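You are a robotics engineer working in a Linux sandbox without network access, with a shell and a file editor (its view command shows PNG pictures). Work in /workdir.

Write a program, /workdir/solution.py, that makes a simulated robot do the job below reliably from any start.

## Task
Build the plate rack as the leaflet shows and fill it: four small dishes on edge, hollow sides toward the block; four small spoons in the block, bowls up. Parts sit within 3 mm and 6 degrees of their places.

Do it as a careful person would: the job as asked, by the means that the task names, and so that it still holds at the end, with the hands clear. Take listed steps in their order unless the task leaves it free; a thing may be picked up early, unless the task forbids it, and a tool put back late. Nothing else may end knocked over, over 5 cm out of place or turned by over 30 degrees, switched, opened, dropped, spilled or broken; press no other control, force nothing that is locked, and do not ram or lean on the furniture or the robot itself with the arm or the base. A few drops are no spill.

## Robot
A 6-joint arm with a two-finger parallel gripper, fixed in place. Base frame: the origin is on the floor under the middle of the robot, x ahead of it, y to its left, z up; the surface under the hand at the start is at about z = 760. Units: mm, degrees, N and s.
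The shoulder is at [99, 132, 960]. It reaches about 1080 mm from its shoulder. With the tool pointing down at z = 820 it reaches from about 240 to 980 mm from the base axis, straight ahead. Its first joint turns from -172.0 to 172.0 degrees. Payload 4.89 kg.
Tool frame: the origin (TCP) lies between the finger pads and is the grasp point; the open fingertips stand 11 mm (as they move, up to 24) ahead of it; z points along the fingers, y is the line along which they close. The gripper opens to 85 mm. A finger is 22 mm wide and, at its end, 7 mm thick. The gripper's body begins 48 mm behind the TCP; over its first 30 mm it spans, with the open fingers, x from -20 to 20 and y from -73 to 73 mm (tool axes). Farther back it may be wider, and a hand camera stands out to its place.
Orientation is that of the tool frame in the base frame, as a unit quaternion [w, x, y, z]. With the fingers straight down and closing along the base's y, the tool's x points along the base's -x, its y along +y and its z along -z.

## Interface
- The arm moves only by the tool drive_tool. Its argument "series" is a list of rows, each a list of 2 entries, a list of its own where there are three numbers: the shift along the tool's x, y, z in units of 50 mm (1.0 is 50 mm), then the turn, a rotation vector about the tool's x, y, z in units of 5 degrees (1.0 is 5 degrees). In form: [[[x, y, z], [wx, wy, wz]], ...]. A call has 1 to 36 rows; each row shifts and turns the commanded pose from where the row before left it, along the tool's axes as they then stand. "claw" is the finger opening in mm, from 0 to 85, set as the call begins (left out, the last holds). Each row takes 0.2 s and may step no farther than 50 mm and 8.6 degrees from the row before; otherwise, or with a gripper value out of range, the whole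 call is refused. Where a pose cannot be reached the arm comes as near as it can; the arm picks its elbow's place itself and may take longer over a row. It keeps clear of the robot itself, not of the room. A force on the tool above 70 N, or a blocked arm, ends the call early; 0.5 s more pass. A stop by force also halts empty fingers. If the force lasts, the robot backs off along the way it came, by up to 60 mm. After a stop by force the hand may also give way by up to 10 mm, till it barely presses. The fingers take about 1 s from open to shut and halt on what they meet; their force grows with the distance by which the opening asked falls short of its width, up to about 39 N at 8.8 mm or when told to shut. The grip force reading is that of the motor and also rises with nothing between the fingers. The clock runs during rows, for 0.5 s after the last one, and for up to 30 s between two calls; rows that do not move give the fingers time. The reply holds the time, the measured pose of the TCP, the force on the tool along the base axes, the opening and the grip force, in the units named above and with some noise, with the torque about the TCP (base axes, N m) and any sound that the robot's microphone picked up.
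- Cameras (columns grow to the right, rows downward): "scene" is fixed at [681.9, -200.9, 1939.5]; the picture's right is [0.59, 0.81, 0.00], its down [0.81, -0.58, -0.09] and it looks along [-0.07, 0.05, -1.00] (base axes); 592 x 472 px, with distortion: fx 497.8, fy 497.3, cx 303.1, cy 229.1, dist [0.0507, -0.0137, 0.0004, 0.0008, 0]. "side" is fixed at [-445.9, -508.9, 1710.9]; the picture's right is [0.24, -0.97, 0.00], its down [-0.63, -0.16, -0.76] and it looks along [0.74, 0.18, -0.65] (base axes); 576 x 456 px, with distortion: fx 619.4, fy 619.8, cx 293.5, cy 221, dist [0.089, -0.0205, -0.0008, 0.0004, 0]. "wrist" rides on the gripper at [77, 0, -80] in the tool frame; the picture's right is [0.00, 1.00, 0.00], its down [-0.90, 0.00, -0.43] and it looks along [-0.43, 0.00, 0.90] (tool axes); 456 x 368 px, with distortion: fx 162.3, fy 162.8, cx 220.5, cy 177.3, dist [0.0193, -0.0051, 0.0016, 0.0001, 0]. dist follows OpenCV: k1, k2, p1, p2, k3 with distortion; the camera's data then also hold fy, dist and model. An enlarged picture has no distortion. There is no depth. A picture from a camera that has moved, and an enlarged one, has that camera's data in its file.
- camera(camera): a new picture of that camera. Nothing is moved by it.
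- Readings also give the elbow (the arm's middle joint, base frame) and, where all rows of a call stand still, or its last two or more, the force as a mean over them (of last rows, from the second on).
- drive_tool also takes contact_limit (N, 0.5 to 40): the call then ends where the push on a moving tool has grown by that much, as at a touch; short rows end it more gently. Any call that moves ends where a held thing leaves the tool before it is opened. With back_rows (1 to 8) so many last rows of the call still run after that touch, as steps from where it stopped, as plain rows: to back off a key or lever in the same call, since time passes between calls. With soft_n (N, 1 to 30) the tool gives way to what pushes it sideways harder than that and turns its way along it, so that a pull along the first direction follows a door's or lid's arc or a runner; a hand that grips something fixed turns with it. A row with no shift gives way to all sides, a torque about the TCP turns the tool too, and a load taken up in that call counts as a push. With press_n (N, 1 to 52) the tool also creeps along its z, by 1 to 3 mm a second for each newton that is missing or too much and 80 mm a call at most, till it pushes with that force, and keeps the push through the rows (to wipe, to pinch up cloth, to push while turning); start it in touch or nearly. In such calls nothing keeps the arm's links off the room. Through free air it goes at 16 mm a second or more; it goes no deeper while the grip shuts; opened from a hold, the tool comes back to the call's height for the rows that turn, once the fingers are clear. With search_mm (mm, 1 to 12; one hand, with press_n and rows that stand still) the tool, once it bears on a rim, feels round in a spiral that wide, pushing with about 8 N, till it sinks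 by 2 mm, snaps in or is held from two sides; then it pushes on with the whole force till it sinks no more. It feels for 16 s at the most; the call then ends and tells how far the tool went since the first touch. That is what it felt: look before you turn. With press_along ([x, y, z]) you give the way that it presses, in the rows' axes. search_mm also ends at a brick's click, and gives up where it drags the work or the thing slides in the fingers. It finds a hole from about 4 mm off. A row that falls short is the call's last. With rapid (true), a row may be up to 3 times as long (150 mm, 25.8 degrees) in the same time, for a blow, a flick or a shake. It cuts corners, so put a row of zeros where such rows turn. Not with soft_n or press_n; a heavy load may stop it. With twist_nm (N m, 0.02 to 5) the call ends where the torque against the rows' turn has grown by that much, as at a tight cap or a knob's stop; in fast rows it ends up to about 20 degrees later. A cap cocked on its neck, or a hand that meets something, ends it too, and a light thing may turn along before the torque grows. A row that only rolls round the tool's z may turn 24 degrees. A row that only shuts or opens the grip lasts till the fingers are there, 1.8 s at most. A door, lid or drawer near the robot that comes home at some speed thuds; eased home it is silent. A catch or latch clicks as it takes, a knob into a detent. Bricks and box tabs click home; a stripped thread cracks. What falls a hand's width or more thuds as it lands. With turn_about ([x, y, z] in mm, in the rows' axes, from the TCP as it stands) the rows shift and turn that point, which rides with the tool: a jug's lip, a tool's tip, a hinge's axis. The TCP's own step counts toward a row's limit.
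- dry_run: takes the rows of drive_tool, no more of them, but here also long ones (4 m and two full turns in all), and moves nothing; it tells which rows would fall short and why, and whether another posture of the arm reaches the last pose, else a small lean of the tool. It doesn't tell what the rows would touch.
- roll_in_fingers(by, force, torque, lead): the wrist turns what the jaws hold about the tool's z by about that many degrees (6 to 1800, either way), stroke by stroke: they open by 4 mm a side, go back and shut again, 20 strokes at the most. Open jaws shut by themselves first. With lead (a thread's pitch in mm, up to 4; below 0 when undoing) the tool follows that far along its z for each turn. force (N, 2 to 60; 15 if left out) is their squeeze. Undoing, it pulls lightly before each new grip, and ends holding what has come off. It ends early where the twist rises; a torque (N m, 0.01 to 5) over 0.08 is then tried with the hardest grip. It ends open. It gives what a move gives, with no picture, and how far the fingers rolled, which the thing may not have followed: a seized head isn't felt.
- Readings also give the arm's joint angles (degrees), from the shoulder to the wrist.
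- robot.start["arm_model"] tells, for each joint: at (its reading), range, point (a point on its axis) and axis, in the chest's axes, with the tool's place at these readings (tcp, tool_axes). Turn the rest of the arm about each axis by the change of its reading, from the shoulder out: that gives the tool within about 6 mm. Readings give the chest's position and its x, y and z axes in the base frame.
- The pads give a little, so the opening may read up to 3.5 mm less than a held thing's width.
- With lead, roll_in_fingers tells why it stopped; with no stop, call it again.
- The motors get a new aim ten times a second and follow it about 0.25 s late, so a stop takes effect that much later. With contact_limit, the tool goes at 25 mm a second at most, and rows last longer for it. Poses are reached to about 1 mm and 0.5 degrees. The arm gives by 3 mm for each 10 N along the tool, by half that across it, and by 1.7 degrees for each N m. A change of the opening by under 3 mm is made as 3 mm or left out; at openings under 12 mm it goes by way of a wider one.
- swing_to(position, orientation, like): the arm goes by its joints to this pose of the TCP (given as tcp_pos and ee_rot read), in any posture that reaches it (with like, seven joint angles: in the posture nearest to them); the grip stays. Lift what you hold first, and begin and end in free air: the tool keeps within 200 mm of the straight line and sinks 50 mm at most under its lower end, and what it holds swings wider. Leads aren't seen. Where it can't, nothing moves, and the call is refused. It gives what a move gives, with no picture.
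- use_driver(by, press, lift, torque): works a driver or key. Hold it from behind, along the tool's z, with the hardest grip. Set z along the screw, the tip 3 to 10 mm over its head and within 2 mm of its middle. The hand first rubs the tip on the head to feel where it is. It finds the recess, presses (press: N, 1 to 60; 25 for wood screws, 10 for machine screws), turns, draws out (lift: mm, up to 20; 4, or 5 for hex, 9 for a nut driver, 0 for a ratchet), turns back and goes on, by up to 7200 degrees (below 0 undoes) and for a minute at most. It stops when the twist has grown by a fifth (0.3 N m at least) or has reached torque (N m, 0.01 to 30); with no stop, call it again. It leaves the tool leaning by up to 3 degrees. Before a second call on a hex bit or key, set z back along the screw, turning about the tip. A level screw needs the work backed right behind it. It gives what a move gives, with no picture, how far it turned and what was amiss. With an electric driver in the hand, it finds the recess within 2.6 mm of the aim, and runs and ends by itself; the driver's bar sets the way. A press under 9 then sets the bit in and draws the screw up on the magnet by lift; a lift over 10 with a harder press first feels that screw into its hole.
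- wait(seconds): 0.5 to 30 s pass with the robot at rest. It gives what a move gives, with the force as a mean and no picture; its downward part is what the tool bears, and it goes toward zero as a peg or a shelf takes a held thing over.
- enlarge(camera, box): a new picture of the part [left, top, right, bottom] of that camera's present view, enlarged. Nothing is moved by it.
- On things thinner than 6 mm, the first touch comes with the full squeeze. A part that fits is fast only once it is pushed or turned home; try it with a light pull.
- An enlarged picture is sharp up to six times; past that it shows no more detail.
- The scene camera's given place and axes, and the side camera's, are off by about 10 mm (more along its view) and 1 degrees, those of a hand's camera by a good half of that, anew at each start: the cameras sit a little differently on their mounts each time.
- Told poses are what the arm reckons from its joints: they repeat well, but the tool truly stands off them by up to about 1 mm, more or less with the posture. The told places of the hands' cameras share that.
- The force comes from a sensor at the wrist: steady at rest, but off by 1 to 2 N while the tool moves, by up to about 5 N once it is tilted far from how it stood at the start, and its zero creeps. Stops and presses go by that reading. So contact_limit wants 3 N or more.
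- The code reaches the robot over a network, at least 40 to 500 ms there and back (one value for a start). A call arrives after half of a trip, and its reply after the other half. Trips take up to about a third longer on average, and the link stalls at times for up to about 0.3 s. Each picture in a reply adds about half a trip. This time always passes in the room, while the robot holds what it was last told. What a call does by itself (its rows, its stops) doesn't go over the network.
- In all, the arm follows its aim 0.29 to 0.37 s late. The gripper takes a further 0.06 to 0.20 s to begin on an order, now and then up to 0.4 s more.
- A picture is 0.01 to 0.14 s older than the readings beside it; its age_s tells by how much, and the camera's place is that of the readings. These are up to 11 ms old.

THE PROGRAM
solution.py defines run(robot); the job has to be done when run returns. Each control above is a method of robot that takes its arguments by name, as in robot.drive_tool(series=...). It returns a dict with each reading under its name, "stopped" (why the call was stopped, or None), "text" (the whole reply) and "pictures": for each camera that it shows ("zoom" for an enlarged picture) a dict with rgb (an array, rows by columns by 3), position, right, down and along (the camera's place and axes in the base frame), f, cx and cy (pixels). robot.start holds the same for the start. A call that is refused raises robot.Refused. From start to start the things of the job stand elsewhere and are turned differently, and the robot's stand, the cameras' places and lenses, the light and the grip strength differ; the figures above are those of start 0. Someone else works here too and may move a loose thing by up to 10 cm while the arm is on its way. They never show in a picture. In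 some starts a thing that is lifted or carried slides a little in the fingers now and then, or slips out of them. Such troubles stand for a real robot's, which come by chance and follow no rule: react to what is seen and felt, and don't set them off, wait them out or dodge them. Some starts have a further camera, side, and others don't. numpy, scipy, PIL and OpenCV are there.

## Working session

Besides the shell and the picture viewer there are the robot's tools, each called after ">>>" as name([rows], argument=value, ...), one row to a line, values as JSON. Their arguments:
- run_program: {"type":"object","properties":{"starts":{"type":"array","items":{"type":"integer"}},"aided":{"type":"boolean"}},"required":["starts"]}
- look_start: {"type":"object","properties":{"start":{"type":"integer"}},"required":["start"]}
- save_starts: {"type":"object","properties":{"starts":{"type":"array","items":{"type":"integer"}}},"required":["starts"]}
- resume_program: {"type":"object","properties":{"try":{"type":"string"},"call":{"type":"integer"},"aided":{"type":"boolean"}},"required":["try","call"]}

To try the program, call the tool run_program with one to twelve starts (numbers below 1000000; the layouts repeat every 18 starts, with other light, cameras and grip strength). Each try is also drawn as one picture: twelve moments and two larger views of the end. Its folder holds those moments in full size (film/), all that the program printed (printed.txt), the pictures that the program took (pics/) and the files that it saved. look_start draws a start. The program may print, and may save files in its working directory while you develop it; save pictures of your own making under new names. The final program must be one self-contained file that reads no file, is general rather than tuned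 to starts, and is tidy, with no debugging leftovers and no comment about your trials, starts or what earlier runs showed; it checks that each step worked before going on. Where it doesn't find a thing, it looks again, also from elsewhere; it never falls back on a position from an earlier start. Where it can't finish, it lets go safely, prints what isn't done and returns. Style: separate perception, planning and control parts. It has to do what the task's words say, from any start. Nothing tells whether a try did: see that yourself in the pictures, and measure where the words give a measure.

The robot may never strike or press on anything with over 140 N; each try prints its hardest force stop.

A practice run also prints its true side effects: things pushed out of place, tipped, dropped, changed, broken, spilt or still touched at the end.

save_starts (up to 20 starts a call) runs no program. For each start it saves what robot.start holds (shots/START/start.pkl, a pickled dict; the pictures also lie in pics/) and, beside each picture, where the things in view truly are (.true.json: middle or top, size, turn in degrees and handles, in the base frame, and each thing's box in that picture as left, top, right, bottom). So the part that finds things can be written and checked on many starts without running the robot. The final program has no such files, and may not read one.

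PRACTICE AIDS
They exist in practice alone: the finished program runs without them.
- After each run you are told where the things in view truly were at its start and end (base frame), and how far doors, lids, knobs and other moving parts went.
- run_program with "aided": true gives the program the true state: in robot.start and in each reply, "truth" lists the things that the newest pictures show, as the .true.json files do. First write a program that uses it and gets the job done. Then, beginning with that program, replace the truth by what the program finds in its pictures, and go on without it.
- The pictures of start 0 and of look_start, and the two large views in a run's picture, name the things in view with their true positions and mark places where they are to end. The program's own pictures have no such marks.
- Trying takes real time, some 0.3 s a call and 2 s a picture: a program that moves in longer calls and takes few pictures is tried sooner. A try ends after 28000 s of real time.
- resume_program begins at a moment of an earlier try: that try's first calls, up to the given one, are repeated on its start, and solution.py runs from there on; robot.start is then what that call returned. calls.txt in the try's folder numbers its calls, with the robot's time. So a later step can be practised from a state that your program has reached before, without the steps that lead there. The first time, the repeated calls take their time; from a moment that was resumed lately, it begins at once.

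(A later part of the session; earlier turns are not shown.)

```bash
cd /workdir && cat src/20_perception.py src/22_search.py
```

```text
# ----------------------------------------------------------------------------------------
# Perception: cameras, and outlines fitted to the edges in their pictures
# ----------------------------------------------------------------------------------------


def sample(image, pixels):
    pixels = pixels.astype(np.float32)
    return cv2.remap(image, pixels[..., 0], pixels[..., 1], cv2.INTER_LINEAR, borderMode=cv2.BORDER_CONSTANT)


def gradients(rgb):
    """The slopes of brightness and colour along a picture's columns and rows."""
    light = np.sqrt(cv2.GaussianBlur(rgb.astype(np.float32), (0, 0), 0.8) + 4)
    mix = (2 * light - light.mean(2, keepdims=True)) / np.float32(np.sqrt(3))
    return [cv2.Sobel(mix, cv2.CV_32F, dx, 1 - dx, ksize=3) / 8 for dx in (1, 0)]


class View:
    """A picture with its camera's pose; one from the hand also knows the tool's pose and opening."""

    def __init__(self, picture, eye, tool=None, opening=None):
        self.rgb = np.ascontiguousarray(np.asarray(picture['rgb'])[..., :3])
        self.eye, self.tool, self.opening = eye, tool, opening
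        self.size = np.array(self.rgb.shape[1::-1])
        self.focal = np.array([picture['f'], picture.get('fy', picture['f'])])
        self.centre = np.array([picture['cx'], picture['cy']])
        self.lens = np.asarray(picture.get('dist', np.zeros(5)), float)

    @cached_property
    def slopes(self):
        return gradients(self.rgb)

    def project(self, points):
        local = apply(inverse(self.eye), points)
        flat = local[..., :2] / np.maximum(local[..., 2:], 1.0)
        if self.lens.any():
            k1, k2, p1, p2, k3 = self.lens
            x, y = flat[..., 0], flat[..., 1]
            square = np.minimum(x * x + y * y, 4.0)
            gain = 1 + square * (k1 + square * (k2 + square * k3))
            flat = np.stack([x * gain + 2 * p1 * x * y + p2 * (square + 2 * x * x),
                             y * gain + 2 * p2 * x * y + p1 * (square + 2 * y * y)], -1)
        return self.centre + self.focal * flat

    def on_plane(self, pixels, plane):
        """Where the pixels' rays meet the x-y plane of a pose."""
        flat = (np.atleast_2d(pixels) - self.centre) / self.focal
        if self.lens.any():
            flat = cv2.undistortPoints(flat[:, None], np.eye(3), self.lens)[:, 0]
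        rays = np.c_[flat, np.ones(len(flat))] @ self.eye[:3, :3].T
        lengths = (plane[:3, 3] - self.eye[:3, 3]) @ plane[:3, 2] / (rays @ plane[:3, 2])
        return self.eye[:3, 3] + rays * lengths[:, None]

    def shows(self, points):
        """Which points are in the picture and not behind the fingers."""
        pixels = self.project(points)
        shown = (pixels > 2).all(-1) & (pixels < self.size - 3).all(-1)
        shown &= unit(points - self.eye[:3, 3]) @ self.eye[:3, 2] > 0.3
        if self.opening is None:
            return shown
        local, eye = (apply(inverse(self.tool), p) for p in (points, self.eye[:3, 3]))
        for x in (13, 6, 0, -6, -12):
            share = (x - eye[0]) / np.minimum(local[..., 0] - eye[0], -1e-6)
            crossing = eye + share[..., None] * (local - eye)
            back = fingertip(self.opening) - crossing[..., 2]
            aside = np.abs(crossing[..., 1]) - self.opening / 2
            thickness = np.interp(back, [6, 8, 36, 42, 50], [9.5, 16, 18, 40, 70])
            shown &= ~((share < 1) & (back > -2) & (aside < thickness) & ((aside > -1.5) | (back > 36)))
        return shown


def edge_strength(slopes, normals, floor=0.15):
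    """From 0 to 1, how clearly the slopes run across an edge and not along it."""
    slope_x, slope_y = slopes
    x, y = normals[..., :1], normals[..., 1:]
    across = np.linalg.norm(slope_x * x + slope_y * y, axis=-1)
    along = np.linalg.norm(slope_y * x - slope_x * y, axis=-1)
    excess = np.maximum(across - along, 0)
    return 0.9 * excess ** 2 / (excess ** 2 + floor ** 2) + 0.1 * np.minimum(excess, 1)


def nearby_edges(view, rows, reach, keep=5):
    """For the shown rows of a placed outline: which they are, the way across them, and the
    offsets and strengths of the best edges along that way."""
    points, tangents, radii = rows[:, :3], rows[:, 3:6], rows[:, 6:]
    across = np.cross(tangents, unit(points - view.eye[:3, 3]))
    sines = np.linalg.norm(across, axis=1)
    across /= sines[:, None] + 1e-9
    shown = (sines > 0.12) & view.shows(points + across * radii) & view.shows(points - across * radii)
    points, tangents, radii, across = points[shown], tangents[shown], radii[shown], across[shown]
    if not shown.any():
        return shown, across, np.zeros((0, keep)), np.zeros((0, keep))
    pixels = view.project(points)
    along = unit(view.project(points + 0.1 * tangents) - pixels)[:, None]
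    normals = along[..., ::-1] * [1, -1]
    scales = ((view.project(points + 0.1 * across) - pixels) * normals[:, 0]).sum(1, keepdims=True) / 0.1
    step = min(0.7 / np.median(np.abs(scales)), reach / 3)
    offsets = np.arange(-np.ceil(reach / step) - 1, np.ceil(reach / step) + 2) * step

    def slopes(aside):
        spots = pixels[:, None] + (scales * (offsets + aside))[..., None] * normals
        return np.array([sum(sample(slope, spots + k * along) for k in (-2, 0, 2)) / 3 for slope in view.slopes])

    if radii.any():
        left, right = slopes(radii), slopes(-radii)
        profile = np.sqrt(edge_strength(left, normals) * edge_strength(right, normals))
        profile = np.minimum(profile, edge_strength((left - right) / 2, normals))
    else:
        profile = edge_strength(slopes(0), normals)
    before, here, after = profile[:, :-2], profile[:, 1:-1], profile[:, 2:]
    peaks = np.where((here > before) & (here >= after), here, 0)
    best = np.argsort(-peaks * (1 - 0.2 * np.abs(offsets[1:-1]) / reach), axis=1)[:, :keep]
    before, here, after, peaks = (np.take_along_axis(a, best, 1) for a in (before, here, after, peaks))
    between = np.clip(0.5 * (before - after) / np.minimum(before - 2 * here + after, -1e-9), -0.5, 0.5)
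    return shown, across, offsets[1:-1][best] + step * between, peaks


class Fit(NamedTuple):
    """A pose, how well the shown outline lies on edges there (0 to 1), and how much of it was shown."""
    pose: np.ndarray
    quality: float
    shown: int


def best_of(fits):
    return max(fits, key=lambda result: result.quality)


def fit(views, outline, guess, spread, reaches=(8, 3, 1.5), tolerance=0.5, about=None):
    """Moves an outline onto the pictures' edges.

    The spread tells how far the guess may be off, as three shifts and three turns in the axes
    of the pose 'about' (the guess itself if there is none).
    """
    about = guess if about is None else about
    own, lengthwise = inverse(about) @ guess, np.abs(outline[:, 3]) > 0.7
    outline = moved_outline(own, outline)
    basis = np.diag(np.asarray(spread, float))[np.asarray(spread) > 0]
    state, identity, chance = np.zeros(len(basis)), np.eye(len(basis)), np.random.default_rng(0)
    for reach in reaches:
        rows = moved_outline(about @ nudge(state @ basis), outline)
        motions = np.stack([apply(about @ nudge((state + 1e-3 * e) @ basis), outline[:, :3]) - rows[:, :3]
                            for e in identity], -1) / 1e-3
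        found = [nearby_edges(view, rows, reach) for view in views]
        slopes = np.concatenate([np.einsum('ni,nik->nk', across, motions[shown]) for shown, across, _, _ in found])
        offsets = np.concatenate([edges[2] for edges in found]) + (slopes @ state)[:, None]
        weights = np.concatenate([edges[3] for edges in found])
        if len(slopes) < 8 or weights.sum() < 1:
            return Fit(guess, 0.0, len(slopes))

        def support(states, width):
            return weights * np.exp(-0.5 * (((states @ slopes.T)[:, :, None] - offsets) / width) ** 2)

        def merit(states, width):
            return support(states, width).max(2).sum(1) - (states ** 2).sum(1)

        width, states = max(tolerance, reach / 10), state[None]
        if reach != reaches[-1]:
            picks = chance.choice(offsets.size, (500, len(basis)), p=(weights / weights.sum()).ravel())
            a, b = slopes[picks // offsets.shape[1]], offsets.ravel()[picks][..., None]
            drawn = np.linalg.solve(a.transpose(0, 2, 1) @ a + identity * width ** 2, a.transpose(0, 2, 1) @ b)
            states = np.r_[states, drawn[..., 0]]
            states = states[np.argsort(-merit(states, 2 * width))[:24]]
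        for soft in width * np.array([2, 1.5, 1, 1, 1, 1]):
            backing = support(states, soft)
            weight, offset = backing.max(2), offsets[np.arange(len(offsets)), backing.argmax(2)]
            normal = (slopes.T * weight[:, None]) @ slopes + 2 * soft ** 2 * identity
            states = np.linalg.solve(normal, ((weight * offset) @ slopes)[..., None])[..., 0]
        state = states[np.argmax(merit(states, width))]
    backing = support(state[None], width).max(2)[0]
    lengthwise = np.concatenate([lengthwise[edges[0]] for edges in found])
    shares = [backing[group].mean() for group in (lengthwise, ~lengthwise) if group.sum() >= 4]
    return Fit(about @ nudge(state @ basis) @ own, len(shares) / np.sum(1 / np.maximum(shares, 1e-6)), len(slopes))


class Survey:
    """Pictures laid onto level planes round a spot, where outlines are sought at any place and turn.

    A crisp survey keeps only the crests of the edges.
    """

    CELL = 2.5

    def __init__(self, views, centre, radius, crisp=False):
        self.views, self.crisp, self.spectra = views, crisp, {}
        self.count = fft.next_fast_len(int(2 * radius / self.CELL))
        self.corner = np.asarray(centre[:2], float) - self.count * self.CELL / 2

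    def edges(self, rgb):
        """The edges of a picture, as complex numbers with twice their direction."""
        slope_x, slope_y = gradients(rgb)
        field = (slope_x + 1j * slope_y) ** 2 @ np.ones(3, np.float32)
        power = np.abs(field)
        if not self.crisp:
            return field / (power + 0.03)
        crest = np.maximum(np.sqrt(power) - cv2.GaussianBlur(np.sqrt(power), (0, 0), 1.5), 0)
        return field / (power + 1e-9) * crest / (crest + 0.02)

    def spectrum(self, height):
        """The transform of the edges on one plane."""
        if height not in self.spectra:
            few = self.count // 6
            steps = ((np.arange(few) + 0.5) * self.count / few - 0.5) * self.CELL
            x, y = np.meshgrid(self.corner[0] + steps, self.corner[1] + steps)
            points = np.dstack([x, y, np.full_like(x, height)])
            total, cover = np.zeros((self.count, self.count), np.complex64), 0.15
            for view in self.views:
                weight = view.shows(points) * unit(view.eye[:3, 3] - points)[..., 2] ** 3
                if weight.any():
                    pixels = cv2.resize(view.project(points).astype(np.float32), total.shape)
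                    weight = cv2.resize(weight.astype(np.float32), total.shape)
                    total += weight * self.edges(sample(view.rgb, pixels))
                    cover += weight
            self.spectra[height] = fft.fft2(total / cover)
        return self.spectra[height]

    def candidates(self, outline, rest, turns, count):
        """The likeliest poses of an outline that lies as 'rest' tells, turned about the vertical, with their scores.

        Edges that run on beyond the outline's ends count against it.
        """
        rows = moved_outline(rest, outline)
        rows = rows[np.abs(rows[:, 5]) < 0.95]
        heights = np.round(rest[2, 3] / 4) * 4 + np.round((rows[:, 2] - rest[2, 3]) / 12) * 12
        length, best, best_turn = np.ptp(rows[:, 0]) + 8, -np.inf, 0
        for degrees in turns:
            product = 0
            for height in np.unique(heights):
                template = np.zeros((self.count, self.count), np.complex64)
                for offset, weight in ((0, 1), (length, -0.25), (-length, -0.25)):
                    layer = moved_outline(turn(UP, degrees) @ shift(offset, 0, 0), rows[heights == height])
                    cells = np.round(layer[:, :2] / self.CELL).astype(int) % self.count
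                    np.add.at(template, (cells[:, 1], cells[:, 0]), weight * (layer[:, 4] - 1j * layer[:, 3]) ** 2)
                product = product + self.spectrum(height) * fft.fft2(template).conj()
            score = fft.ifft2(product).real / (rows[:, 3:5] ** 2).sum()
            best, best_turn = np.maximum(best, score), np.where(score > best, degrees, best_turn)
        peaks = np.argwhere(best == ndimage.maximum_filter(best, 9))
        peaks = peaks[np.argsort(-best[tuple(peaks.T)])[:count]]
        return [(best[row, column], shift(*self.corner + self.CELL * np.array([column, row]), 0)
                 @ turn(UP, best_turn[row, column]) @ rest) for row, column in peaks]


class Lie(NamedTuple):
    """A way to lie on the table: the poses above it, the turns to try, how loosely such a pose holds,
    and the least quality of a true fit."""
    poses: list
    turns: range
    spread: tuple
    least: float


def toppled(*entries):
    """The poses of a divider whose top bar and leg tips are at these heights."""
    return [shift(0, 0, bar) @ turn(EX, np.degrees(np.arccos((bar - tips) / LEG))) for bar, tips in entries]


def slanted(*entries):
    """Poses at these heights, with their x axes sloping by these angles."""
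    return [shift(0, 0, height) @ turn(EY, degrees) for height, degrees in entries]


LAID_OUT = {
    BASE: Lie([shift(0, 0, BASE_HEIGHT)], range(0, 180, 3), (4, 4, 0, 0, 0, 2), 0.45),
    LEAFLET: Lie([np.eye(4)], range(0, 360, 3), (5, 5, 0, 0, 0, 2), 0.36),
    BLOCK: Lie([shift(0, 0, 64)], range(0, 180, 5), (4, 4, 4, 4, 4, 3), 0.52),
    DISH: Lie([shift(0, 0, 25)], range(1), (8, 8, 4, 6, 6, 0), 0.48),
    SPOON: Lie([shift(0, 0, 19)], range(0, 360, 5), (4, 3, 3, 0, 2, 3), 0.55),
    DIVIDER: Lie([shift(0, 0, 134)], range(0, 180, 5), (4, 4, 3, 3, 1, 2), 0.35)}
FALLEN = {
    DIVIDER: Lie(toppled((4, 4), (16, 16), (28, 28), (28, 4), (4, 28), (52, 14), (76, 14), (100, 14),
                         (124, 14), (139, 18)),
                 range(0, 360, 6), (5, 8, 5, 6, 3, 6), 0.42),
    BLOCK: Lie(slanted((62, 0), (72, 0), (82, 0), (92, 0), (74, 12), (88, 12)),
               range(0, 360, 6), (4, 4, 5, 8, 5, 3), 0.5),
    DISH: Lie(slanted((18, 0), (28, 0), (40, 0), (152, 0), (30, 10), (38, 20), (48, 35), (62, 55), (72, 75), (150, 20)),
              range(0, 360, 15), (8, 8, 6, 8, 8, 0), 0.48),
    SPOON: Lie(slanted((3, 0), (11, 0), (21, 0), (30, 0), (82, 0), (11, 8), (23, 8), (21, 16), (40, 32), (60, 55),
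                       (11, -8), (23, -8), (21, -16), (40, -32), (60, -55)),
               range(0, 360, 5), (4, 3, 5, 10, 5, 3), 0.52)}

SURE = 1.0  # the quality of a thing that was laid down or seen on the rack


class Thing:
    """A thing of some kind in a pose; if it was found in pictures, how it lies and how good the fit was."""

    def __init__(self, kind, where, lie=None, quality=0.0):
        self.kind, self.pose, self.lie, self.quality = kind, where, lie, quality

    @property
    def points(self):
        return apply(self.pose, self.kind.outline[:, :3])

    @property
    def fallen(self):
        return self.lie is not LAID_OUT[self.kind]

    def overlaps(self, other):
        """Tells whether another thing of its kind has most of its edges in common with it."""
        return other.kind is self.kind and np.median(cdist(self.points, other.points).min(1)) < 6

    def clashes(self, others):
        """Tells whether it shares so much of its edges or of its room with other things that it can't be real."""
        points, akin = self.points, [other.points for other in others if other.kind is self.kind]
        if akin and np.mean(cdist(points, np.concatenate(akin)).min(1) < 6) > 0.25:
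            return True
        points = np.r_[points[::3], apply(self.pose, self.kind.balls[:, :3])]
        return np.mean(distances(balls(points, 0), bulk_of(others)) < -5) > 0.05


def bulk_of(things):
    return [solid for thing in things for solid in thing.kind.bulk(thing.pose)]


def edge_on(view, kind, where):
    """Tells whether a view shows a thing so nearly edge on that any long edge fits it."""
    return abs(unit(apply(inverse(where), view.eye[:3, 3]) - kind.middle) @ kind.normal) < 0.11


def examine(views, kind, lie, guess):
    """The thing that far views show near a guess."""
    points = apply(guess, kind.outline[:, :3])
    views = [view for view in views if view.shows(points).mean() > 0.3 and not edge_on(view, kind, guess)]
    if len(views) < 2:
        return Thing(kind, guess, lie)
    result = fit(views, kind.outline, guess, lie.spread, (2 * lie.spread[0] + 2, 5, 3), 1.2)
    return Thing(kind, result.pose, lie, result.quality / (1 + 0.3 * len(points) / max(result.shown, 1)))


def greyness(views, points):
    """From 0 to 1, how free of colour the views are at the points: steel is, wood and boards are not."""
    samples = [sample(view.rgb, view.project(points)[None])[0, view.shows(points)] for view in views]
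    colours = np.concatenate(samples) + 10.0
    return np.sum(colours.min(1) / colours.max(1)) / max(len(colours), 1)


def find(survey, kind, lie, table, count, others=()):
    """The things of a kind that lie in that way in a survey, beside the others that are known, the surest first."""
    guesses = [entry for rest in lie.poses
               for entry in survey.candidates(kind.outline, shift(0, 0, table) @ rest, lie.turns, 2 * count)]
    if kind in STEEL:
        guesses = [(score * greyness(survey.views, apply(guess, kind.balls[:, :3])), guess) for score, guess in guesses]
    guesses.sort(key=lambda entry: -entry[0])
    free = (guess for _, guess in guesses if not Thing(kind, guess).clashes(others))
    things = [examine(survey.views, kind, lie, guess) for guess in itertools.islice(free, count + 2 * len(lie.poses))]
    return sorted((thing for thing in things if thing.quality > lie.least), key=lambda thing: -thing.quality)


def measure(views, thing):
    """The best fit of a thing in near views, from its pose and from those that are easily taken for it."""
    guesses = [thing.pose]
    if thing.kind is DIVIDER and thing.pose[2, 2] < 0.5:
        guesses.append(thing.pose @ turn_at([0, 0, -CROSSBAR / 2], EX, 180))
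    if thing.kind is SPOON and thing.fallen:
        guesses += [thing.pose @ turn(EX, degrees) for degrees in (-60, -30, 30, 60, 90)]
    result = best_of(fit(views, thing.kind.outline, guess, thing.lie.spread) for guess in guesses)
    return fit(views, thing.kind.outline, result.pose, thing.lie.spread) if thing.fallen else result


def fit_rack(views, base, built):
    """The base near the pose that it had."""
    outline = rack_outline(built, apply(inverse(base), np.mean([view.eye[:3, 3] for view in views], axis=0)))
    return fit(views, outline, base, (3, 3, 0, 0, 0, 1))


def held_outline(kind, where, view):
    """What a view shows of a thing in the fingers."""
    if kind is DISH:
        return dish_profile(apply(inverse(where), view.eye[:3, 3]))
    return HELD_SPOON if kind is SPOON else kind.outline


def fit_held(view, kind, where, play):
    """The pose of a thing in the fingers: near where it sat, slid along where that shows, or else turned."""
    pads = apply(inverse(where) @ view.tool, [[0, 0, fingertip(0) - 6]])
    about, play = where @ shift(kind.outline[cdist(pads, kind.outline[:, :3]).argmin(), :3]), np.array(play)

    def attempt(slip, spread=play, reaches=(8, 3, 1.5)):
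        guess = about @ nudge(slip) @ inverse(about) @ where
        result = fit([view], held_outline(kind, guess, view), guess, spread, reaches, about=about)
        return result._replace(quality=0.0) if kind is DIVIDER and edge_on(view, kind, result.pose) else result

    def improved(best, others, margin):
        others = [other._replace(quality=other.quality * np.sqrt(min(other.shown / max(best.shown, 1), 1)))
                  for other in others]
        return best_of([best] + [other for other in others if other.quality > max(best.quality + margin, 0.4)])

    ways = {BLOCK: [-UP], SPOON: [EX, -EX]}.get(kind, [])
    slides = [np.r_[length * way, 0, 0, 0] for way in ways for length in (4, 8, 12)]
    best = improved(attempt(np.zeros(6)), map(attempt, slides), 0.1)
    for turns, looseness, reaches in ((range(-16, 17, 4), 1, (8, 3, 1.5)), (range(-48, 49, 12), 3, (20, 8, 3, 1.5))):
        if best.quality < 0.45:
            spread = play * np.where(play > 0.6, looseness, 1)
            slips = [np.eye(6)[axis] * degrees for axis in (3, 4, 5) if play[axis] > 1.5 for degrees in turns]
            best = improved(best, (attempt(slip, spread, reaches) for slip in slips), 0.15)
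    return best


STANDING = {DIVIDER: 0.26, BLOCK: 0.35, DISH: 0.41, SPOON: 0.33}   # the least quality of a true fit on the rack


def fit_standing(views, place, base):
    """A part in its place on the rack, where it may lean a little; a dish leans back on a divider."""
    where, kind, spread = base @ place.pose, place.kind, (1.5, 1.5, 1.5, 2.5, 2.5, 2)
    foot = pose(base[:3, :3], [*where[:2, 3], base[2, 3] + place.sunk])
    if kind is DISH:
        where, spread = where @ turn_at([-RIM, 0, 0], EY, 4), (1.5, 1.5, 1, 0, 1, 1)
    rows = above(base[2, 3] + (RIM if kind is DISH else place.sunk), where, kind.outline)
    return fit(views, rows, where, spread, (9, 4, 1.5), about=foot)


class Sighting(NamedTuple):
    """The bare base in a picture: its pose, the holes that show, and their middles in that picture."""
    view: View
    pose: np.ndarray
    holes: np.ndarray
    pixels: np.ndarray


def sight_base(view, spot):
    """Seeks the pattern of the base's holes among the dark dots on the level plane round a spot."""
    reach = 330
    origin = spot - [reach, reach, 0]
    cells = np.dstack([*np.meshgrid(*[np.arange(2 * reach)] * 2), np.zeros((2 * reach, 2 * reach))])
    flat = sample(view.rgb, view.project(origin + cells))
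    ground = cv2.medianBlur(flat, 21).astype(np.float32) + 1
    wood = (ground[..., 0] > 1.5 * ground[..., 2]).astype(np.float32)
    dark = wood * np.maximum(1 - flat[..., 0] / ground[..., 0], 0)
    dots = cv2.GaussianBlur(dark, (0, 0), 2) - cv2.GaussianBlur(dark, (0, 0), 4)
    peaks = (dots == ndimage.maximum_filter(dots, 13)) & (dots > 0.03)
    spots = cells[peaks] @ [1, 1j, 0]
    first, second = np.nonzero(np.abs(np.abs(spots - spots[:, None]) / (2 * HOLE_Y) - 1) < 0.06)
    if not 0 < len(first) < 30000:
        return None
    factors = (spots[second] - spots[first]) / (2j * HOLE_Y)
    origins = (spots[first] + spots[second]) / 2 - factors * DIVIDER_ROW[2]

    def read(image, points):
        places = origins[:, None] + factors[:, None] * (points @ [1, 1j, 0])
        return ndimage.map_coordinates(image, [places.imag, places.real], order=1), places

    hits, places = read(np.exp(-(ndimage.distance_transform_edt(~peaks) / 5) ** 2), HOLES)
    wooden = read(wood, corners([-125, -80, -35, 40, 90, 135], [-20, 20], [0]))[0].mean(1)
    best = np.argmax(hits.mean(1) + 0.4 * wooden)
    seen = hits[best] > 0.4
    if seen.sum() < 9 or wooden[best] < 0.6:
        return None
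    middles = np.array([dot_middle(dark, [place.real, place.imag]) for place in places[best, seen]])
    where = frame(origin + [origins[best].real, origins[best].imag, 0], UP, [factors[best].real, factors[best].imag, 0])
    return Sighting(view, where, HOLES[seen], view.project(origin + np.c_[middles, np.zeros(len(middles))]))


def dot_middle(dark, middle):
    offsets = np.dstack(np.meshgrid(*[np.linspace(-8, 8, 33)] * 2))
    for radius in (8, 6, 5, 5):
        patch = sample(dark, middle + offsets) * (np.linalg.norm(offsets, axis=2) < radius)
        weight = np.clip(patch / (patch.max() + 1e-9), 0.25, 0.65) - 0.25
        middle = middle + np.einsum('ij,ijk->k', weight, offsets) / (weight.sum() + 1e-9)
    return middle


def calibrate(sightings, base):
    """The camera's mount and the base's pose that explain the holes in several views, and the error left."""
    def poses(state):
        return HAND_CAMERA @ nudge(state[:6]), base @ nudge([*state[6:9], 0, 0, state[9]])

    def errors(state):
        mount, where = poses(state)
        parts = [state[:6] / [30, 30, 30, 5, 5, 5], state[8:9] / 3]
        for view, _, holes, pixels in sightings:
            view.eye = view.tool @ mount
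            distance = np.linalg.norm(view.eye[:3, 3] - apply(where, holes.mean(0)))
            parts.append(((view.project(apply(where, holes)) - pixels) * distance / view.focal).ravel())
        return np.concatenate(parts)

    state = least_squares(errors, least_squares(errors, np.zeros(10)).x, loss='soft_l1', f_scale=0.3).x
    return *poses(state), np.percentile(np.abs(errors(state)), 90)
```

```bash
cd /workdir && cat src/30_planning.py
```

```text
# ----------------------------------------------------------------------------------------
# Planning: the arm's postures, what is in its way, routes and grasps
# ----------------------------------------------------------------------------------------


class Posture(NamedTuple):
    angles: np.ndarray      # the first joint, the wrist's pitch and roll, and the last joint
    limbs: np.ndarray       # balls that cover the arm
    spare: float            # the angle that is left to the nearest limit


class Kinematics:
    """The arm with its elbow up, from the model that the robot gives of itself."""

    STRETCHED, FOLDED = 11, 162.5   # the elbow's useful range: folded further, the forearm meets the shoulder

    def __init__(self, start):
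        model = start['arm_model']
        chest = pose(np.array(start['chest axes']).T, start['chest position'])
        self.foot, shoulder, _, elbow, forearm, link, wrist = apply(chest, model['point'])
        left = chest[:3, :3] @ model['axis'][1]
        self.shoulder_side, self.elbow_side, self.wrist_side = (np.array([shoulder, elbow, wrist]) - self.foot) @ left
        self.upper_arm = np.linalg.norm(np.cross(elbow - shoulder, left))
        self.forearm = np.linalg.norm(np.cross(forearm - elbow, left))
        pointing = chest[:3, :3] @ model['axis'][6]
        self.link = np.linalg.norm(np.cross(wrist - link, pointing))
        self.hand = (apply(chest, model['tcp']) - link) @ pointing
        self.low, self.high = np.delete(np.array(model['range']), 2, 0).T
        self.stand = [Solid(shift(self.foot - 50 * UP), (72, 72, 120), True),
                      Solid(shift(self.foot - [110, 0, 260]), (210, 130, 100))]

    @staticmethod
    def attitude(angles):
        swing, pitch, roll, spin = angles
        return turn(UP, swing) @ turn(EY, -pitch) @ turn(EX, roll) @ TOOL_DOWN @ turn(UP, spin)

    def posture(self, tool):
        """The arm's posture at a pose of the tool, or None if that is out of its range."""
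        x, z = tool[:3, 0], tool[:3, 2]
        wrist = tool[:3, 3] - self.hand * z - self.foot
        reach = np.hypot(wrist[0], wrist[1])
        if reach < self.wrist_side + 40:
            return None
        swing = bearing(wrist) - np.degrees(np.arcsin(self.wrist_side / reach))
        ahead, left = heading(swing), heading(swing + 90)
        roll = np.degrees(np.arcsin(np.clip(z @ left, -1, 1)))
        if abs(roll) > 80:
            return None
        link = unit(np.cross(z, left))
        pitch = bearing([link @ ahead, link[2]])
        spin = bearing([-link @ x, np.cross(link, z) @ x])
        joint = wrist - self.link * link
        span = np.hypot(joint @ ahead, joint[2])
        bend = (span ** 2 - self.upper_arm ** 2 - self.forearm ** 2) / (2 * self.upper_arm * self.forearm)
        if abs(bend) >= 1:
            return None
        bend = np.arccos(bend)
        lean = np.arctan2(joint @ ahead, joint[2])
        lean -= np.arctan2(np.sin(bend), self.upper_arm / self.forearm + np.cos(bend))
        joints = np.array([swing, np.degrees(lean), np.degrees(bend), np.degrees(lean + bend) + pitch, 90 + roll, spin])
        spare = min(*joints - self.low, *self.high - joints, joints[2] - self.STRETCHED, self.FOLDED - joints[2],
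                    75 - abs(roll))
        if spare < -3:
            return None
        elbow = self.upper_arm * (np.sin(lean) * ahead + np.cos(lean) * UP)
        end = joint - (self.wrist_side - self.elbow_side) * left
        limbs = np.r_[beads(self.shoulder_side * left, elbow + self.shoulder_side * left, 9, 55),
                      beads(elbow + self.elbow_side * left, end, 11, 43),
                      beads(end - 22 * left, joint, 5, 44),
                      beads(joint - 22 * link, wrist, 4, 44)]
        return Posture(np.array([swing, pitch, roll, spin]), moved_balls(shift(self.foot), limbs), spare)


def gap_between(first, second):
    apart_by = np.linalg.norm(first[:, None, :3] - second[None, :, :3], axis=2)
    return (apart_by - first[:, None, 3] - second[None, :, 3]).min()


class Planner:
    """Judges poses and finds routes among the solids that it is given, for the arm and its load."""

    def __init__(self, kinematics, solids, load=None):
        self.kinematics, self.solids, self.load = kinematics, solids, load

    def clearance(self, tool, extras=None):
        """The least gap that the arm leaves, with further balls that ride with the tool.

        A joint's limit counts like a thing in the way.  The load's gap counts twice, so that it is carried low.
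        """
        posture = self.kinematics.posture(tool)
        if posture is None:
            return -np.inf
        limbs = posture.limbs
        hand = moved_balls(tool, PALM if extras is None else np.r_[PALM, extras])
        gaps = [distances(np.r_[limbs[9:], hand], self.solids).min(),
                distances(np.r_[limbs[16:], hand], self.kinematics.stand).min(),
                gap_between(limbs[:20], hand[3:]),
                gap_between(limbs[:9], np.r_[limbs[24:], hand[:3]]) + 10,
                8 * (posture.spare - 4)]
        if self.load:
            carried = moved_balls(tool @ self.load.pose, self.load.kind.balls)
            gaps += [2 * distances(carried, self.solids + self.kinematics.stand).min(),
                     gap_between(limbs[:20], carried)]
        return min(gaps)

    def lifted(self, tool, height):
        """The pose raised to the height, and drawn in toward the robot as far as its reach demands."""
        raised = shift(0, 0, max(height - tool[2, 3], 0)) @ tool
        for back in range(0, 300, 15) if height > tool[2, 3] else []:
            choice = shift(-back * level(tool[:3, 3] - self.kinematics.foot)) @ raised
            posture = self.kinematics.posture(choice)
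            if posture and posture.spare > 7:
                return choice
        return raised

    def path(self, start, goal, height, bulge):
        """Poses that rise to the height, cross while the wrist turns, and sink, with eased corners."""
        ends = [self.kinematics.posture(tool) for tool in (start, goal)]
        a, b = start[:3, 3], goal[:3, 3]
        spin = apart(start, goal)[1] if None in ends else np.abs(ends[1].angles - ends[0].angles)[1:].sum()
        over_a, over_b = (self.lifted(tool, height)[:3, 3] for tool in (start, goal))
        middle = (over_a + over_b) / 2 + bulge * level(a + b)
        keys = np.c_[[a, over_a, middle, over_b, b], [0, 0, 0.5, 1, 1]]
        steps = np.diff(keys, axis=0)
        times = np.r_[0, np.cumsum(np.maximum(np.linalg.norm(steps[:, :3], axis=1) / 38, steps[:, 3] * spin / 6))]
        marks = np.linspace(0, times[-1], int(np.ceil(times[-1])) + 1)
        keys = np.array([np.interp(marks, times + 1e-9 * np.arange(5), column) for column in keys.T]).T
        keys = ndimage.convolve1d(np.r_[keys, keys[-1:]], [0.25, 0.5, 0.25], axis=0, mode='nearest')
        poses = []
        for *place, share in keys:
            attitude = blend(start, goal, share) if None in ends else \
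                self.kinematics.attitude((1 - share) * ends[0].angles + share * ends[1].angles)
            poses.append(pose(attitude[:3, :3], place))
        return poses

    def routes(self, start, goal, extras):
        """Free routes between two poses, the short and roomy ones first."""
        limits = [max(self.clearance(tool, extras), -60) for tool in (start, goal)]
        if limits[1] < -2:
            return
        top = max(start[2, 3], goal[2, 3])
        shapes = [(-np.inf, 0)] + [(top + rise, bulge) for bulge in (0, -90, 90)
                                   for rise in (0, 20, 45, 80, 130, 200, 300)]
        tight = []
        for shape in shapes:
            poses = self.path(start, goal, *shape)
            checked = poses + [blend(a, b, 0.5) for a, b in zip([start] + poses, poses)]
            wanted = np.full(len(checked), 30.0)
            for end, limit in zip((start, goal), limits):
                aside = [np.hypot(*(tool - end)[:2, 3]) + 2 * apart(end, tool)[1] for tool in checked]
                wanted = np.minimum(wanted, limit + np.array(aside) / 4 - 2)
            gaps = np.array([self.clearance(tool, extras) for tool in checked])
            if np.all(gaps >= wanted):
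                yield poses
            elif np.all(gaps >= np.minimum(wanted, 10)):
                tight.append((np.min(gaps - wanted), poses))
        for _, poses in sorted(tight, key=lambda entry: -entry[0]):
            yield poses

    def viewpoints(self, mount, target, distance, count, extras):
        """Sets of poses that see the target from so many sides, the nearest and most upright first."""
        slants = [(0, 0)] + [(degrees, way) for degrees in (20, 40) for way in range(0, 360, 45)]
        wishes = sorted(itertools.product((0, 180, 45, -45, 90, -90, 135, -135), slants),
                        key=lambda wish: min(abs(wish[0]), 190 - abs(wish[0])) + 3 * wish[1][0])
        for further, (spin, (degrees, way)) in itertools.product((0, 80, 170), wishes):
            middle = turn(heading(way), degrees) @ frame([0, 0, 0], -UP, -level(target)) @ turn(UP, spin)
            tools = [view_pose(mount, target, distance + further, middle @ turn(heading(360 * side / count), 14))
                     for side in range(count)]
            if all(self.clearance(tool, extras) > 22 for tool in tools):
                yield tools

    def vantages(self, mount, target, distance, azimuth, extras):
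        """Poses that look down on the target at a slant, from about that direction."""
        for slant, aside, spin in itertools.product((45, 35, 25), (0, 12, -12), (0, 180, 60, -60, 120, -120)):
            way = heading(azimuth + aside)
            attitude = turn(np.cross(UP, way), slant) @ frame([0, 0, 0], -UP, -way) @ turn(UP, spin)
            tool = view_pose(mount, target, distance, attitude)
            if self.clearance(tool, extras) > 22:
                yield tool

    def circuit(self, mount, target, distance, extras):
        """Poses that see the target from all round, with the hand turned in different ways and looking past it."""
        for index, (spin, glance) in enumerate(((-80, 20), (0, -20), (0, 20), (80, 20), (150, -20))):
            upright = frame([0, 0, 0], -UP, -level(target)) @ turn(UP, spin)
            for tilt, aside in itertools.product((25, 12), (0, 40, -40, 80, -80, 120, -120)):
                attitude = turn(heading(bearing(target) + 144 * index + aside), tilt) @ upright
                tool = view_pose(mount, target, distance, attitude) @ turn_at(mount[:3, 3], EX, glance)
                if self.clearance(tool, extras) > 22:
                    yield tool
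                    break


def view_pose(mount, target, distance, attitude):
    """The tool's pose that shows the target clear of the fingers, along the attitude's z."""
    axes = (attitude @ turn(EY, 6))[:3, :3]
    return pose(axes, target - distance * attitude[:3, 2] - axes @ mount[:3, 3])


class Bench:
    """What is known of the table: the base with the parts on it, the leaflet, and the loose things."""

    def __init__(self):
        self.table, self.base, self.leaflet = TABLE, None, None
        self.built, self.loose, self.row = [], [], [-350, 350]
        self.vacated, self.phantoms, self.failed_grasps = [], [], []

    def free_places(self, kind=None):
        return [place for place in PLACES if kind in (None, place.kind) and place not in self.built]

    def next_place(self):
        """The leaflet's order; spoons go in from the robot's side, so the farthest slot comes first."""
        places = self.free_places(self.free_places()[0].kind)
        return max(places, key=lambda place: np.linalg.norm((self.base @ place.pose)[:2, 3]) * (place.kind is SPOON))

    def rack(self):
        return [Thing(BASE, self.base)] + [Thing(place.kind, self.base @ place.pose) for place in self.built]

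    def doubts(self, thing):
        """How often a near look showed no such thing there."""
        return sum(map(thing.overlaps, self.phantoms))

    def failures(self, tool):
        """How often a grasp with the tool about there came to nothing."""
        gaps = (apart(tool, other) for other in self.failed_grasps)
        return sum(distance < 25 and angle < 8 for distance, angle in gaps)

    def lacks(self, kind):
        return sum(thing.kind is kind and not self.doubts(thing) for thing in self.loose) < len(self.free_places(kind))

    def known(self):
        return self.rack() + [Thing(LEAFLET, self.leaflet)] + self.loose

    def admit(self, things):
        """Takes up those of the things, which are of one kind, that are likeliest to be real and meant for the rack."""
        for thing in sorted(things, key=lambda thing: thing.lie.least - thing.quality + 0.2 * self.doubts(thing)):
            aside, behind, _ = apply(inverse(self.leaflet), thing.points.mean(0))
            wanted = sum(other.kind is thing.kind for other in self.loose) <= len(self.free_places(thing.kind))
            if wanted and thing.quality > thing.lie.least and behind < 250 and not thing.clashes(self.known()):
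                self.loose.append(thing)
                self.row.append(aside)

    def things(self, *without):
        """The solids of all that stands up from the table."""
        if self.leaflet is None:
            return [Solid(shift(0, 0, self.table), (3000, 3000, LEAFLET_HEIGHT + 10))]
        return self.outskirts() + bulk_of(thing for thing in self.known() if thing not in without)

    def outskirts(self):
        """The table behind the leaflet and beyond the ends of the row of parts counts as cluttered."""
        return [Solid(self.leaflet @ shift(x, y, 0), (500, 500, LEAFLET_HEIGHT))
                for x, y in ((min(self.row) - 650, 470), (max(self.row) + 615, 470), (0, 790))]

    def solids(self, *without):
        boards = Solid(shift(0, 0, self.table + BOARD - 100), (3000, 3000, 100))
        sockets = [SOCKETS._replace(pose=thing.pose @ SOCKETS.pose) for thing in self.vacated if thing.kind is DIVIDER]
        return [boards] + sockets + self.things(*without)


class Grasp(NamedTuple):
    """The tool's pose on a thing, the thing's pose in the tool once it is lifted, and what speaks against it."""
    tool: np.ndarray
    held: np.ndarray
    opening: float
    cost: float
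    slack: float = 3    # how far short of that pose the hand may be stopped
    nips: tuple = ()    # the openings through which strong fingers shut while it begins to rise
    rough: bool = False  # whether it is left to chance how the thing sits in the fingers


def firm_grasp(tool, *details):
    return Grasp(tool, inverse(tool), *details)


def divider_grasps(where):
    """On the top bar, leaning so that the camera sees the legs; one that lies flat is pinched from above.

    A shallow grip leaves out a second bar close under the first.
    """
    def on_bar(spot, lean, pitch, way, depth):
        attitude = turn(EX, lean) @ frame([0, 0, 0], -UP, way) @ turn(EY, pitch)
        return shift(spot) @ attitude @ shift(0, 0, depth - fingertip(0))

    for side, way in itertools.product((1, -1), (EX, -EX)):
        for pitch in (0, 20, -20):
            yield firm_grasp(on_bar([0, 0, 0], 24 * side, pitch, way, 18), 20, abs(pitch) / 3)
        yield firm_grasp(on_bar([0, 0, 0], 24 * side, 0, way, 6.5), 16, 8, 1.5)
        for x, lean in itertools.product((0, 28, -28), (35, 45, 55, 65, 75)):
            yield firm_grasp(on_bar([x, 0, 0], lean * side, 0, way, 16), 16, lean / 5 + abs(x) / 7, 9)
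        for x, z, lean in itertools.product((0, 28, -28), (0, -CROSSBAR), range(50, 131, 10)):
            tool = on_bar([x, 0, z], lean * side, 0, way, 8)
            slant = angle_between((where @ tool)[:3, 2], -UP)
            if slant < 25:
                yield firm_grasp(tool, 16, (8 if z else 45) + slant / 2 + abs(x) / 7, 6.3)


def divider_rests(bench):
    """Flat on the base's free half, with the top bar jutting out over an edge, where a finger can get under it."""
    return [frame([*bar, WIRE], outward, np.cross(outward, UP))
            for bar, outward in (((80, 100), EY), ((80, -100), -EY), ((186, 0), EX))]


def block_rests(bench):
    """Beside the base, away from its free half, and not so far in front of the leaflet that the table may end there."""
    rests = [shift(x, y, BLOCK_HEIGHT - BASE_HEIGHT) for x in (-110, -70, 270) for y in (-140, 140)]
    return [rest for rest in rests if (inverse(bench.leaflet) @ bench.base @ rest)[1, 3] > -255]


def spoon_rests(bench):
    """Where spoons were laid out."""
    return [inverse(bench.base) @ thing.pose for thing in bench.vacated if thing.kind is SPOON]


def block_grasps(where):
    for pitch, offset, way in itertools.product((0, 20, -20), (0, 25, -25), (EX, -EX)):
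        tool = frame([offset, 0, -4], -UP, way) @ turn(EY, pitch)
        yield firm_grasp(tool, 58, abs(pitch) / 4 + abs(offset) / 4)


def dish_grasps(where, opening=16):
    """On the brim, which turns flat to the pads; where the dish lies flat, one finger reaches low under it."""
    for tilt, direction, side in itertools.product((48, 70, 90), range(0, 360, 12), (1, -1)):
        sin, cos, outward = np.sin(np.radians(tilt)), np.cos(np.radians(tilt)), heading(direction)
        along, across = -(sin * outward + cos * UP), cos * outward - sin * UP
        middle, depth = ((RIM + BRIM) * cos + 1.5 * sin) / 2, (90 - tilt) / 10 - BRIM * sin - 0.5
        tool = frame(middle * across + (depth - fingertip(opening)) * along, along, side * np.cross(across, along))
        held = frame([0, -side, fingertip(2) + BRIM + 0.5], -side * EY, -UP)
        slant = angle_between((where @ tool)[:3, 2], -UP)
        if slant < 62:
            cost = abs(tilt - angle_between(where[:3, 2], UP) - 48) / 4 - 20 * (where[2, :3] @ outward)
            yield Grasp(tool, held, opening, cost, 3.5, (7.5, 4.4) if tilt < 60 else ())


def spoon_grasps(where, opening=19):
    """On the edges of the handle, leaning over the bowl; else a pinch from above, however it is rolled."""
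    def on_handle(x, tilt, way):
        along = rotation(EY * tilt) @ -UP
        corner = FINGER_WIDTH / 2 * abs(along[0])
        height = min(1, corner - 5)
        return frame([x, 0, height] - fingertip(opening) * along, along, way), (height - corner - 1.5) / along[2]

    for twin, tilt in itertools.product(SPOON.twins, (50, 55, 45, 60)):
        if abs(where[2, 1]) < 0.4 and (where @ twin)[2, 2] > -0.2:
            tool, slack = on_handle(-19, tilt, UP)
            yield firm_grasp(twin @ tool, opening, abs(tilt - 50) / 2, slack)
    unrolled = turn(EX, np.degrees(np.arctan2(-where[2, 1], where[2, 2])))
    for x, tilt, way in itertools.product((-19, -48, 8), (0, 25, -25), (EX, -EX)):
        tool, slack = on_handle(x, tilt, way)
        cost = 8 + abs(tilt) / 4 + abs(x + 10) / 8
        yield Grasp(unrolled @ tool, inverse(tool), opening, cost, slack + 5 * abs(where[2, 1]), rough=True)


class Handling(NamedTuple):
    """How a kind of part is taken and set down."""
    grasps: Callable
    width: tuple        # the least and greatest opening at which the fingers hold it
    play: tuple         # how far it may sit off in the fingers: shifts and turns in its own axes
    way_in: tuple       # steps from clear of the rack to just over its seat: along the base, and up
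    push: float         # the force with which it may be pushed in
    search: float       # how far round the hand may feel for its seat
    short: float        # how far above its place the hand has to stop
    slack: float        # how much higher still it may be let go
    release: float      # the opening that lets it go
    lift: float = 35    # how far it is raised before it is carried
    tries: tuple = ((0, 0),) * 4    # offsets along and across the base; a wide one only feels how low the part hangs
    rests: Callable = lambda bench: []  # gives poses, in the base's axes, in which it can lie to be taken anew


OVER = 4    # how far over the mouth of its seat a part is brought before it is felt down
HANDLING = {
    DIVIDER: Handling(divider_grasps, width=(4, 6.7), play=(2, 0.4, 1, 2, 1, 0.2),
                      way_in=((0, 32), (0, HOLE_DEPTH + OVER)),
                      push=8, search=2.5, short=-3, slack=6, release=14, rests=divider_rests,
                      tries=((0, 0), (9, 0), (0, 0), (0, 0), (0, 0))),
    BLOCK: Handling(block_grasps, width=(37.5, 42), play=(2, 0.3, 2, 0.3, 2, 0.2),
                    way_in=((0, 30), (0, DOWEL_HEIGHT + OVER)),
                    push=8, search=2.5, short=-3, slack=4.5, release=60, rests=block_rests),
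    DISH: Handling(dish_grasps, width=(1.2, 3.5), play=(0, 0, 0.3, 0.5, 0.5, 2),
                   way_in=((-6.7, 135), (-6.7, 106.5), (3.8, 106), (3.3, 14), (0, 12)),
                   push=8, search=0, short=-4, slack=16, release=12.5, lift=95),
    SPOON: Handling(spoon_grasps, width=(8.5, 12.5), play=(2, 0.3, 0.3, 0.5, 2, 0.5),
                    way_in=((0, 70), (0, SLOT_DEPTH + OVER)),
                    push=4, search=0, short=4, slack=16, release=19, rests=spoon_rests,
                    tries=((0, 0), (-1, 0), (1, 0), (0, -1.5), (0, 1.5), (-1.8, 0), (1.8, 0), (0, -3), (0, 3)))}


class Plan(NamedTuple):
    """A grasp, the motions that raise the thing, and its goal in the base's axes: its place, or else a rest."""
    merit: float
    grasp: Grasp
    way_up: list
    goal: np.ndarray
    direct: bool


def way_up(kind, where, direct):
    """A lying divider would turn in the fingers, so on the way to its place it is first tipped up on its legs."""
    slant, motions = angle_between(where[:3, 2], UP), [np.eye(4)]
    if kind is DIVIDER and direct and slant > 30:
        motions = [shift(0, 0, 3) @ turn_at(apply(where, -LEG * UP), np.cross(where[:3, 2], UP), degrees)
                   for degrees in np.linspace(0, slant - 25, 6)[1:]]
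    return motions + [shift(0, 0, 25) @ motions[-1]]


class GraspPlanner:
    """Finds the ways to take one loose thing, as if some others were gone."""

    def __init__(self, kinematics, bench, thing, *gone):
        self.kinematics, self.bench, self.thing, self.kind = kinematics, bench, thing, thing.kind
        self.planner, self.others = Planner(kinematics, bench.solids(thing, *gone)), bench.things(thing, *gone)

    def room_to_take(self, where, grasp, motions):
        tool, clearance = where @ grasp.tool, self.planner.clearance
        shallow = tool @ shift(0, 0, -grasp.slack)
        ground = min(self.bench.table + BOARD, self.kind.lowest(where))
        if apply(shallow, finger_corners(grasp.opening))[:, 2].min() < ground - 1:
            return -np.inf
        jaws = np.r_[fingers(grasp.opening), fingers(grasp.opening) * [1, 0, 1, 1]]
        return min(clearance(tool) + 8, clearance(tool @ shift(0, 0, -40)),
                   clearance(shift(0, 0, 105) @ motions[-1] @ tool),
                   *(clearance(motion @ tool) + 8 for motion in motions[2:-1:2]),
                   2 * distances(moved_balls(shallow, jaws), self.others).min() + 16)

    def room_to_set(self, tool, grasp):
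        clearance = self.planner.clearance
        return min(clearance(shift(0, 0, 20) @ tool, fingers(grasp.opening)) + 10, clearance(tool) + 8,
                   clearance(tool @ shift(0, 0, -30)) + 25, clearance(shift(0, 0, 130) @ tool))

    def between(self, where, goals, direct):
        """The plans that bring the thing from a pose to one of the goals, each with its cost; the best first."""
        plans, motions = [], way_up(self.kind, where, direct)
        for grasp in HANDLING[self.kind].grasps(where) if goals else []:
            if direct and grasp.rough:
                continue
            taking, room = where @ grasp.tool, self.room_to_take(where, grasp, motions)
            failures = self.bench.failures(taking) + 0.6 * self.bench.failures(taking @ turn(UP, 180))
            for (cost, goal), twin in itertools.product(goals if room > 4 else [], self.kind.twins):
                setting = self.bench.base @ goal @ twin @ inverse(grasp.held)
                least = min(room, self.room_to_set(setting, grasp), 28)
                if least > 4:
                    first, last = (self.kinematics.posture(tool).angles[1:] for tool in (taking, setting))
                    effort = np.abs(last - first).sum() / 50 + (abs(first[2]) + abs(last[2])) / 100
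                    merit = least - effort - cost - grasp.cost - 12 * failures
                    plans.append(Plan(merit, grasp, motions, goal @ twin, direct))
        return sorted(plans, key=lambda plan: -plan.merit)

    def gap(self, goal, solids):
        return distances(moved_balls(self.bench.base @ goal, self.kind.balls), solids).min()

    def free_rests(self):
        rests = HANDLING[self.kind].rests(self.bench)
        return [rest for rest in rests if self.gap(shift(0, 0, 5) @ rest, self.others) > 3]

    def plans(self, place):
        """The plans for a place; a thing that no good grasp takes there goes to a rest from which one does."""
        base, loose = self.bench.base, bulk_of(thing for thing in self.bench.loose if thing is not self.thing)
        goals, rests = [(0, place.pose)] if self.gap(place.pose, loose) > 0 else [], self.free_rests()
        plans = self.between(self.thing.pose, goals, True)
        rested = any(apart(base @ rest, self.thing.pose)[0] < 12 for rest in rests)
        if plans and plans[0].merit > (-25 if rested else -5):
            return plans
        onward = [(15 - plan.merit, rest) for rest in rests for plan in self.between(base @ rest, goals, True)[:1]]
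        plans += self.between(self.thing.pose, sorted(onward, key=lambda entry: entry[0])[:4], False)
        return sorted(plans, key=lambda plan: -plan.merit)

    def asides(self):
        """The plans that only get the thing out of the way."""
        return self.between(self.thing.pose, [(0, rest) for rest in self.free_rests()], False)
```

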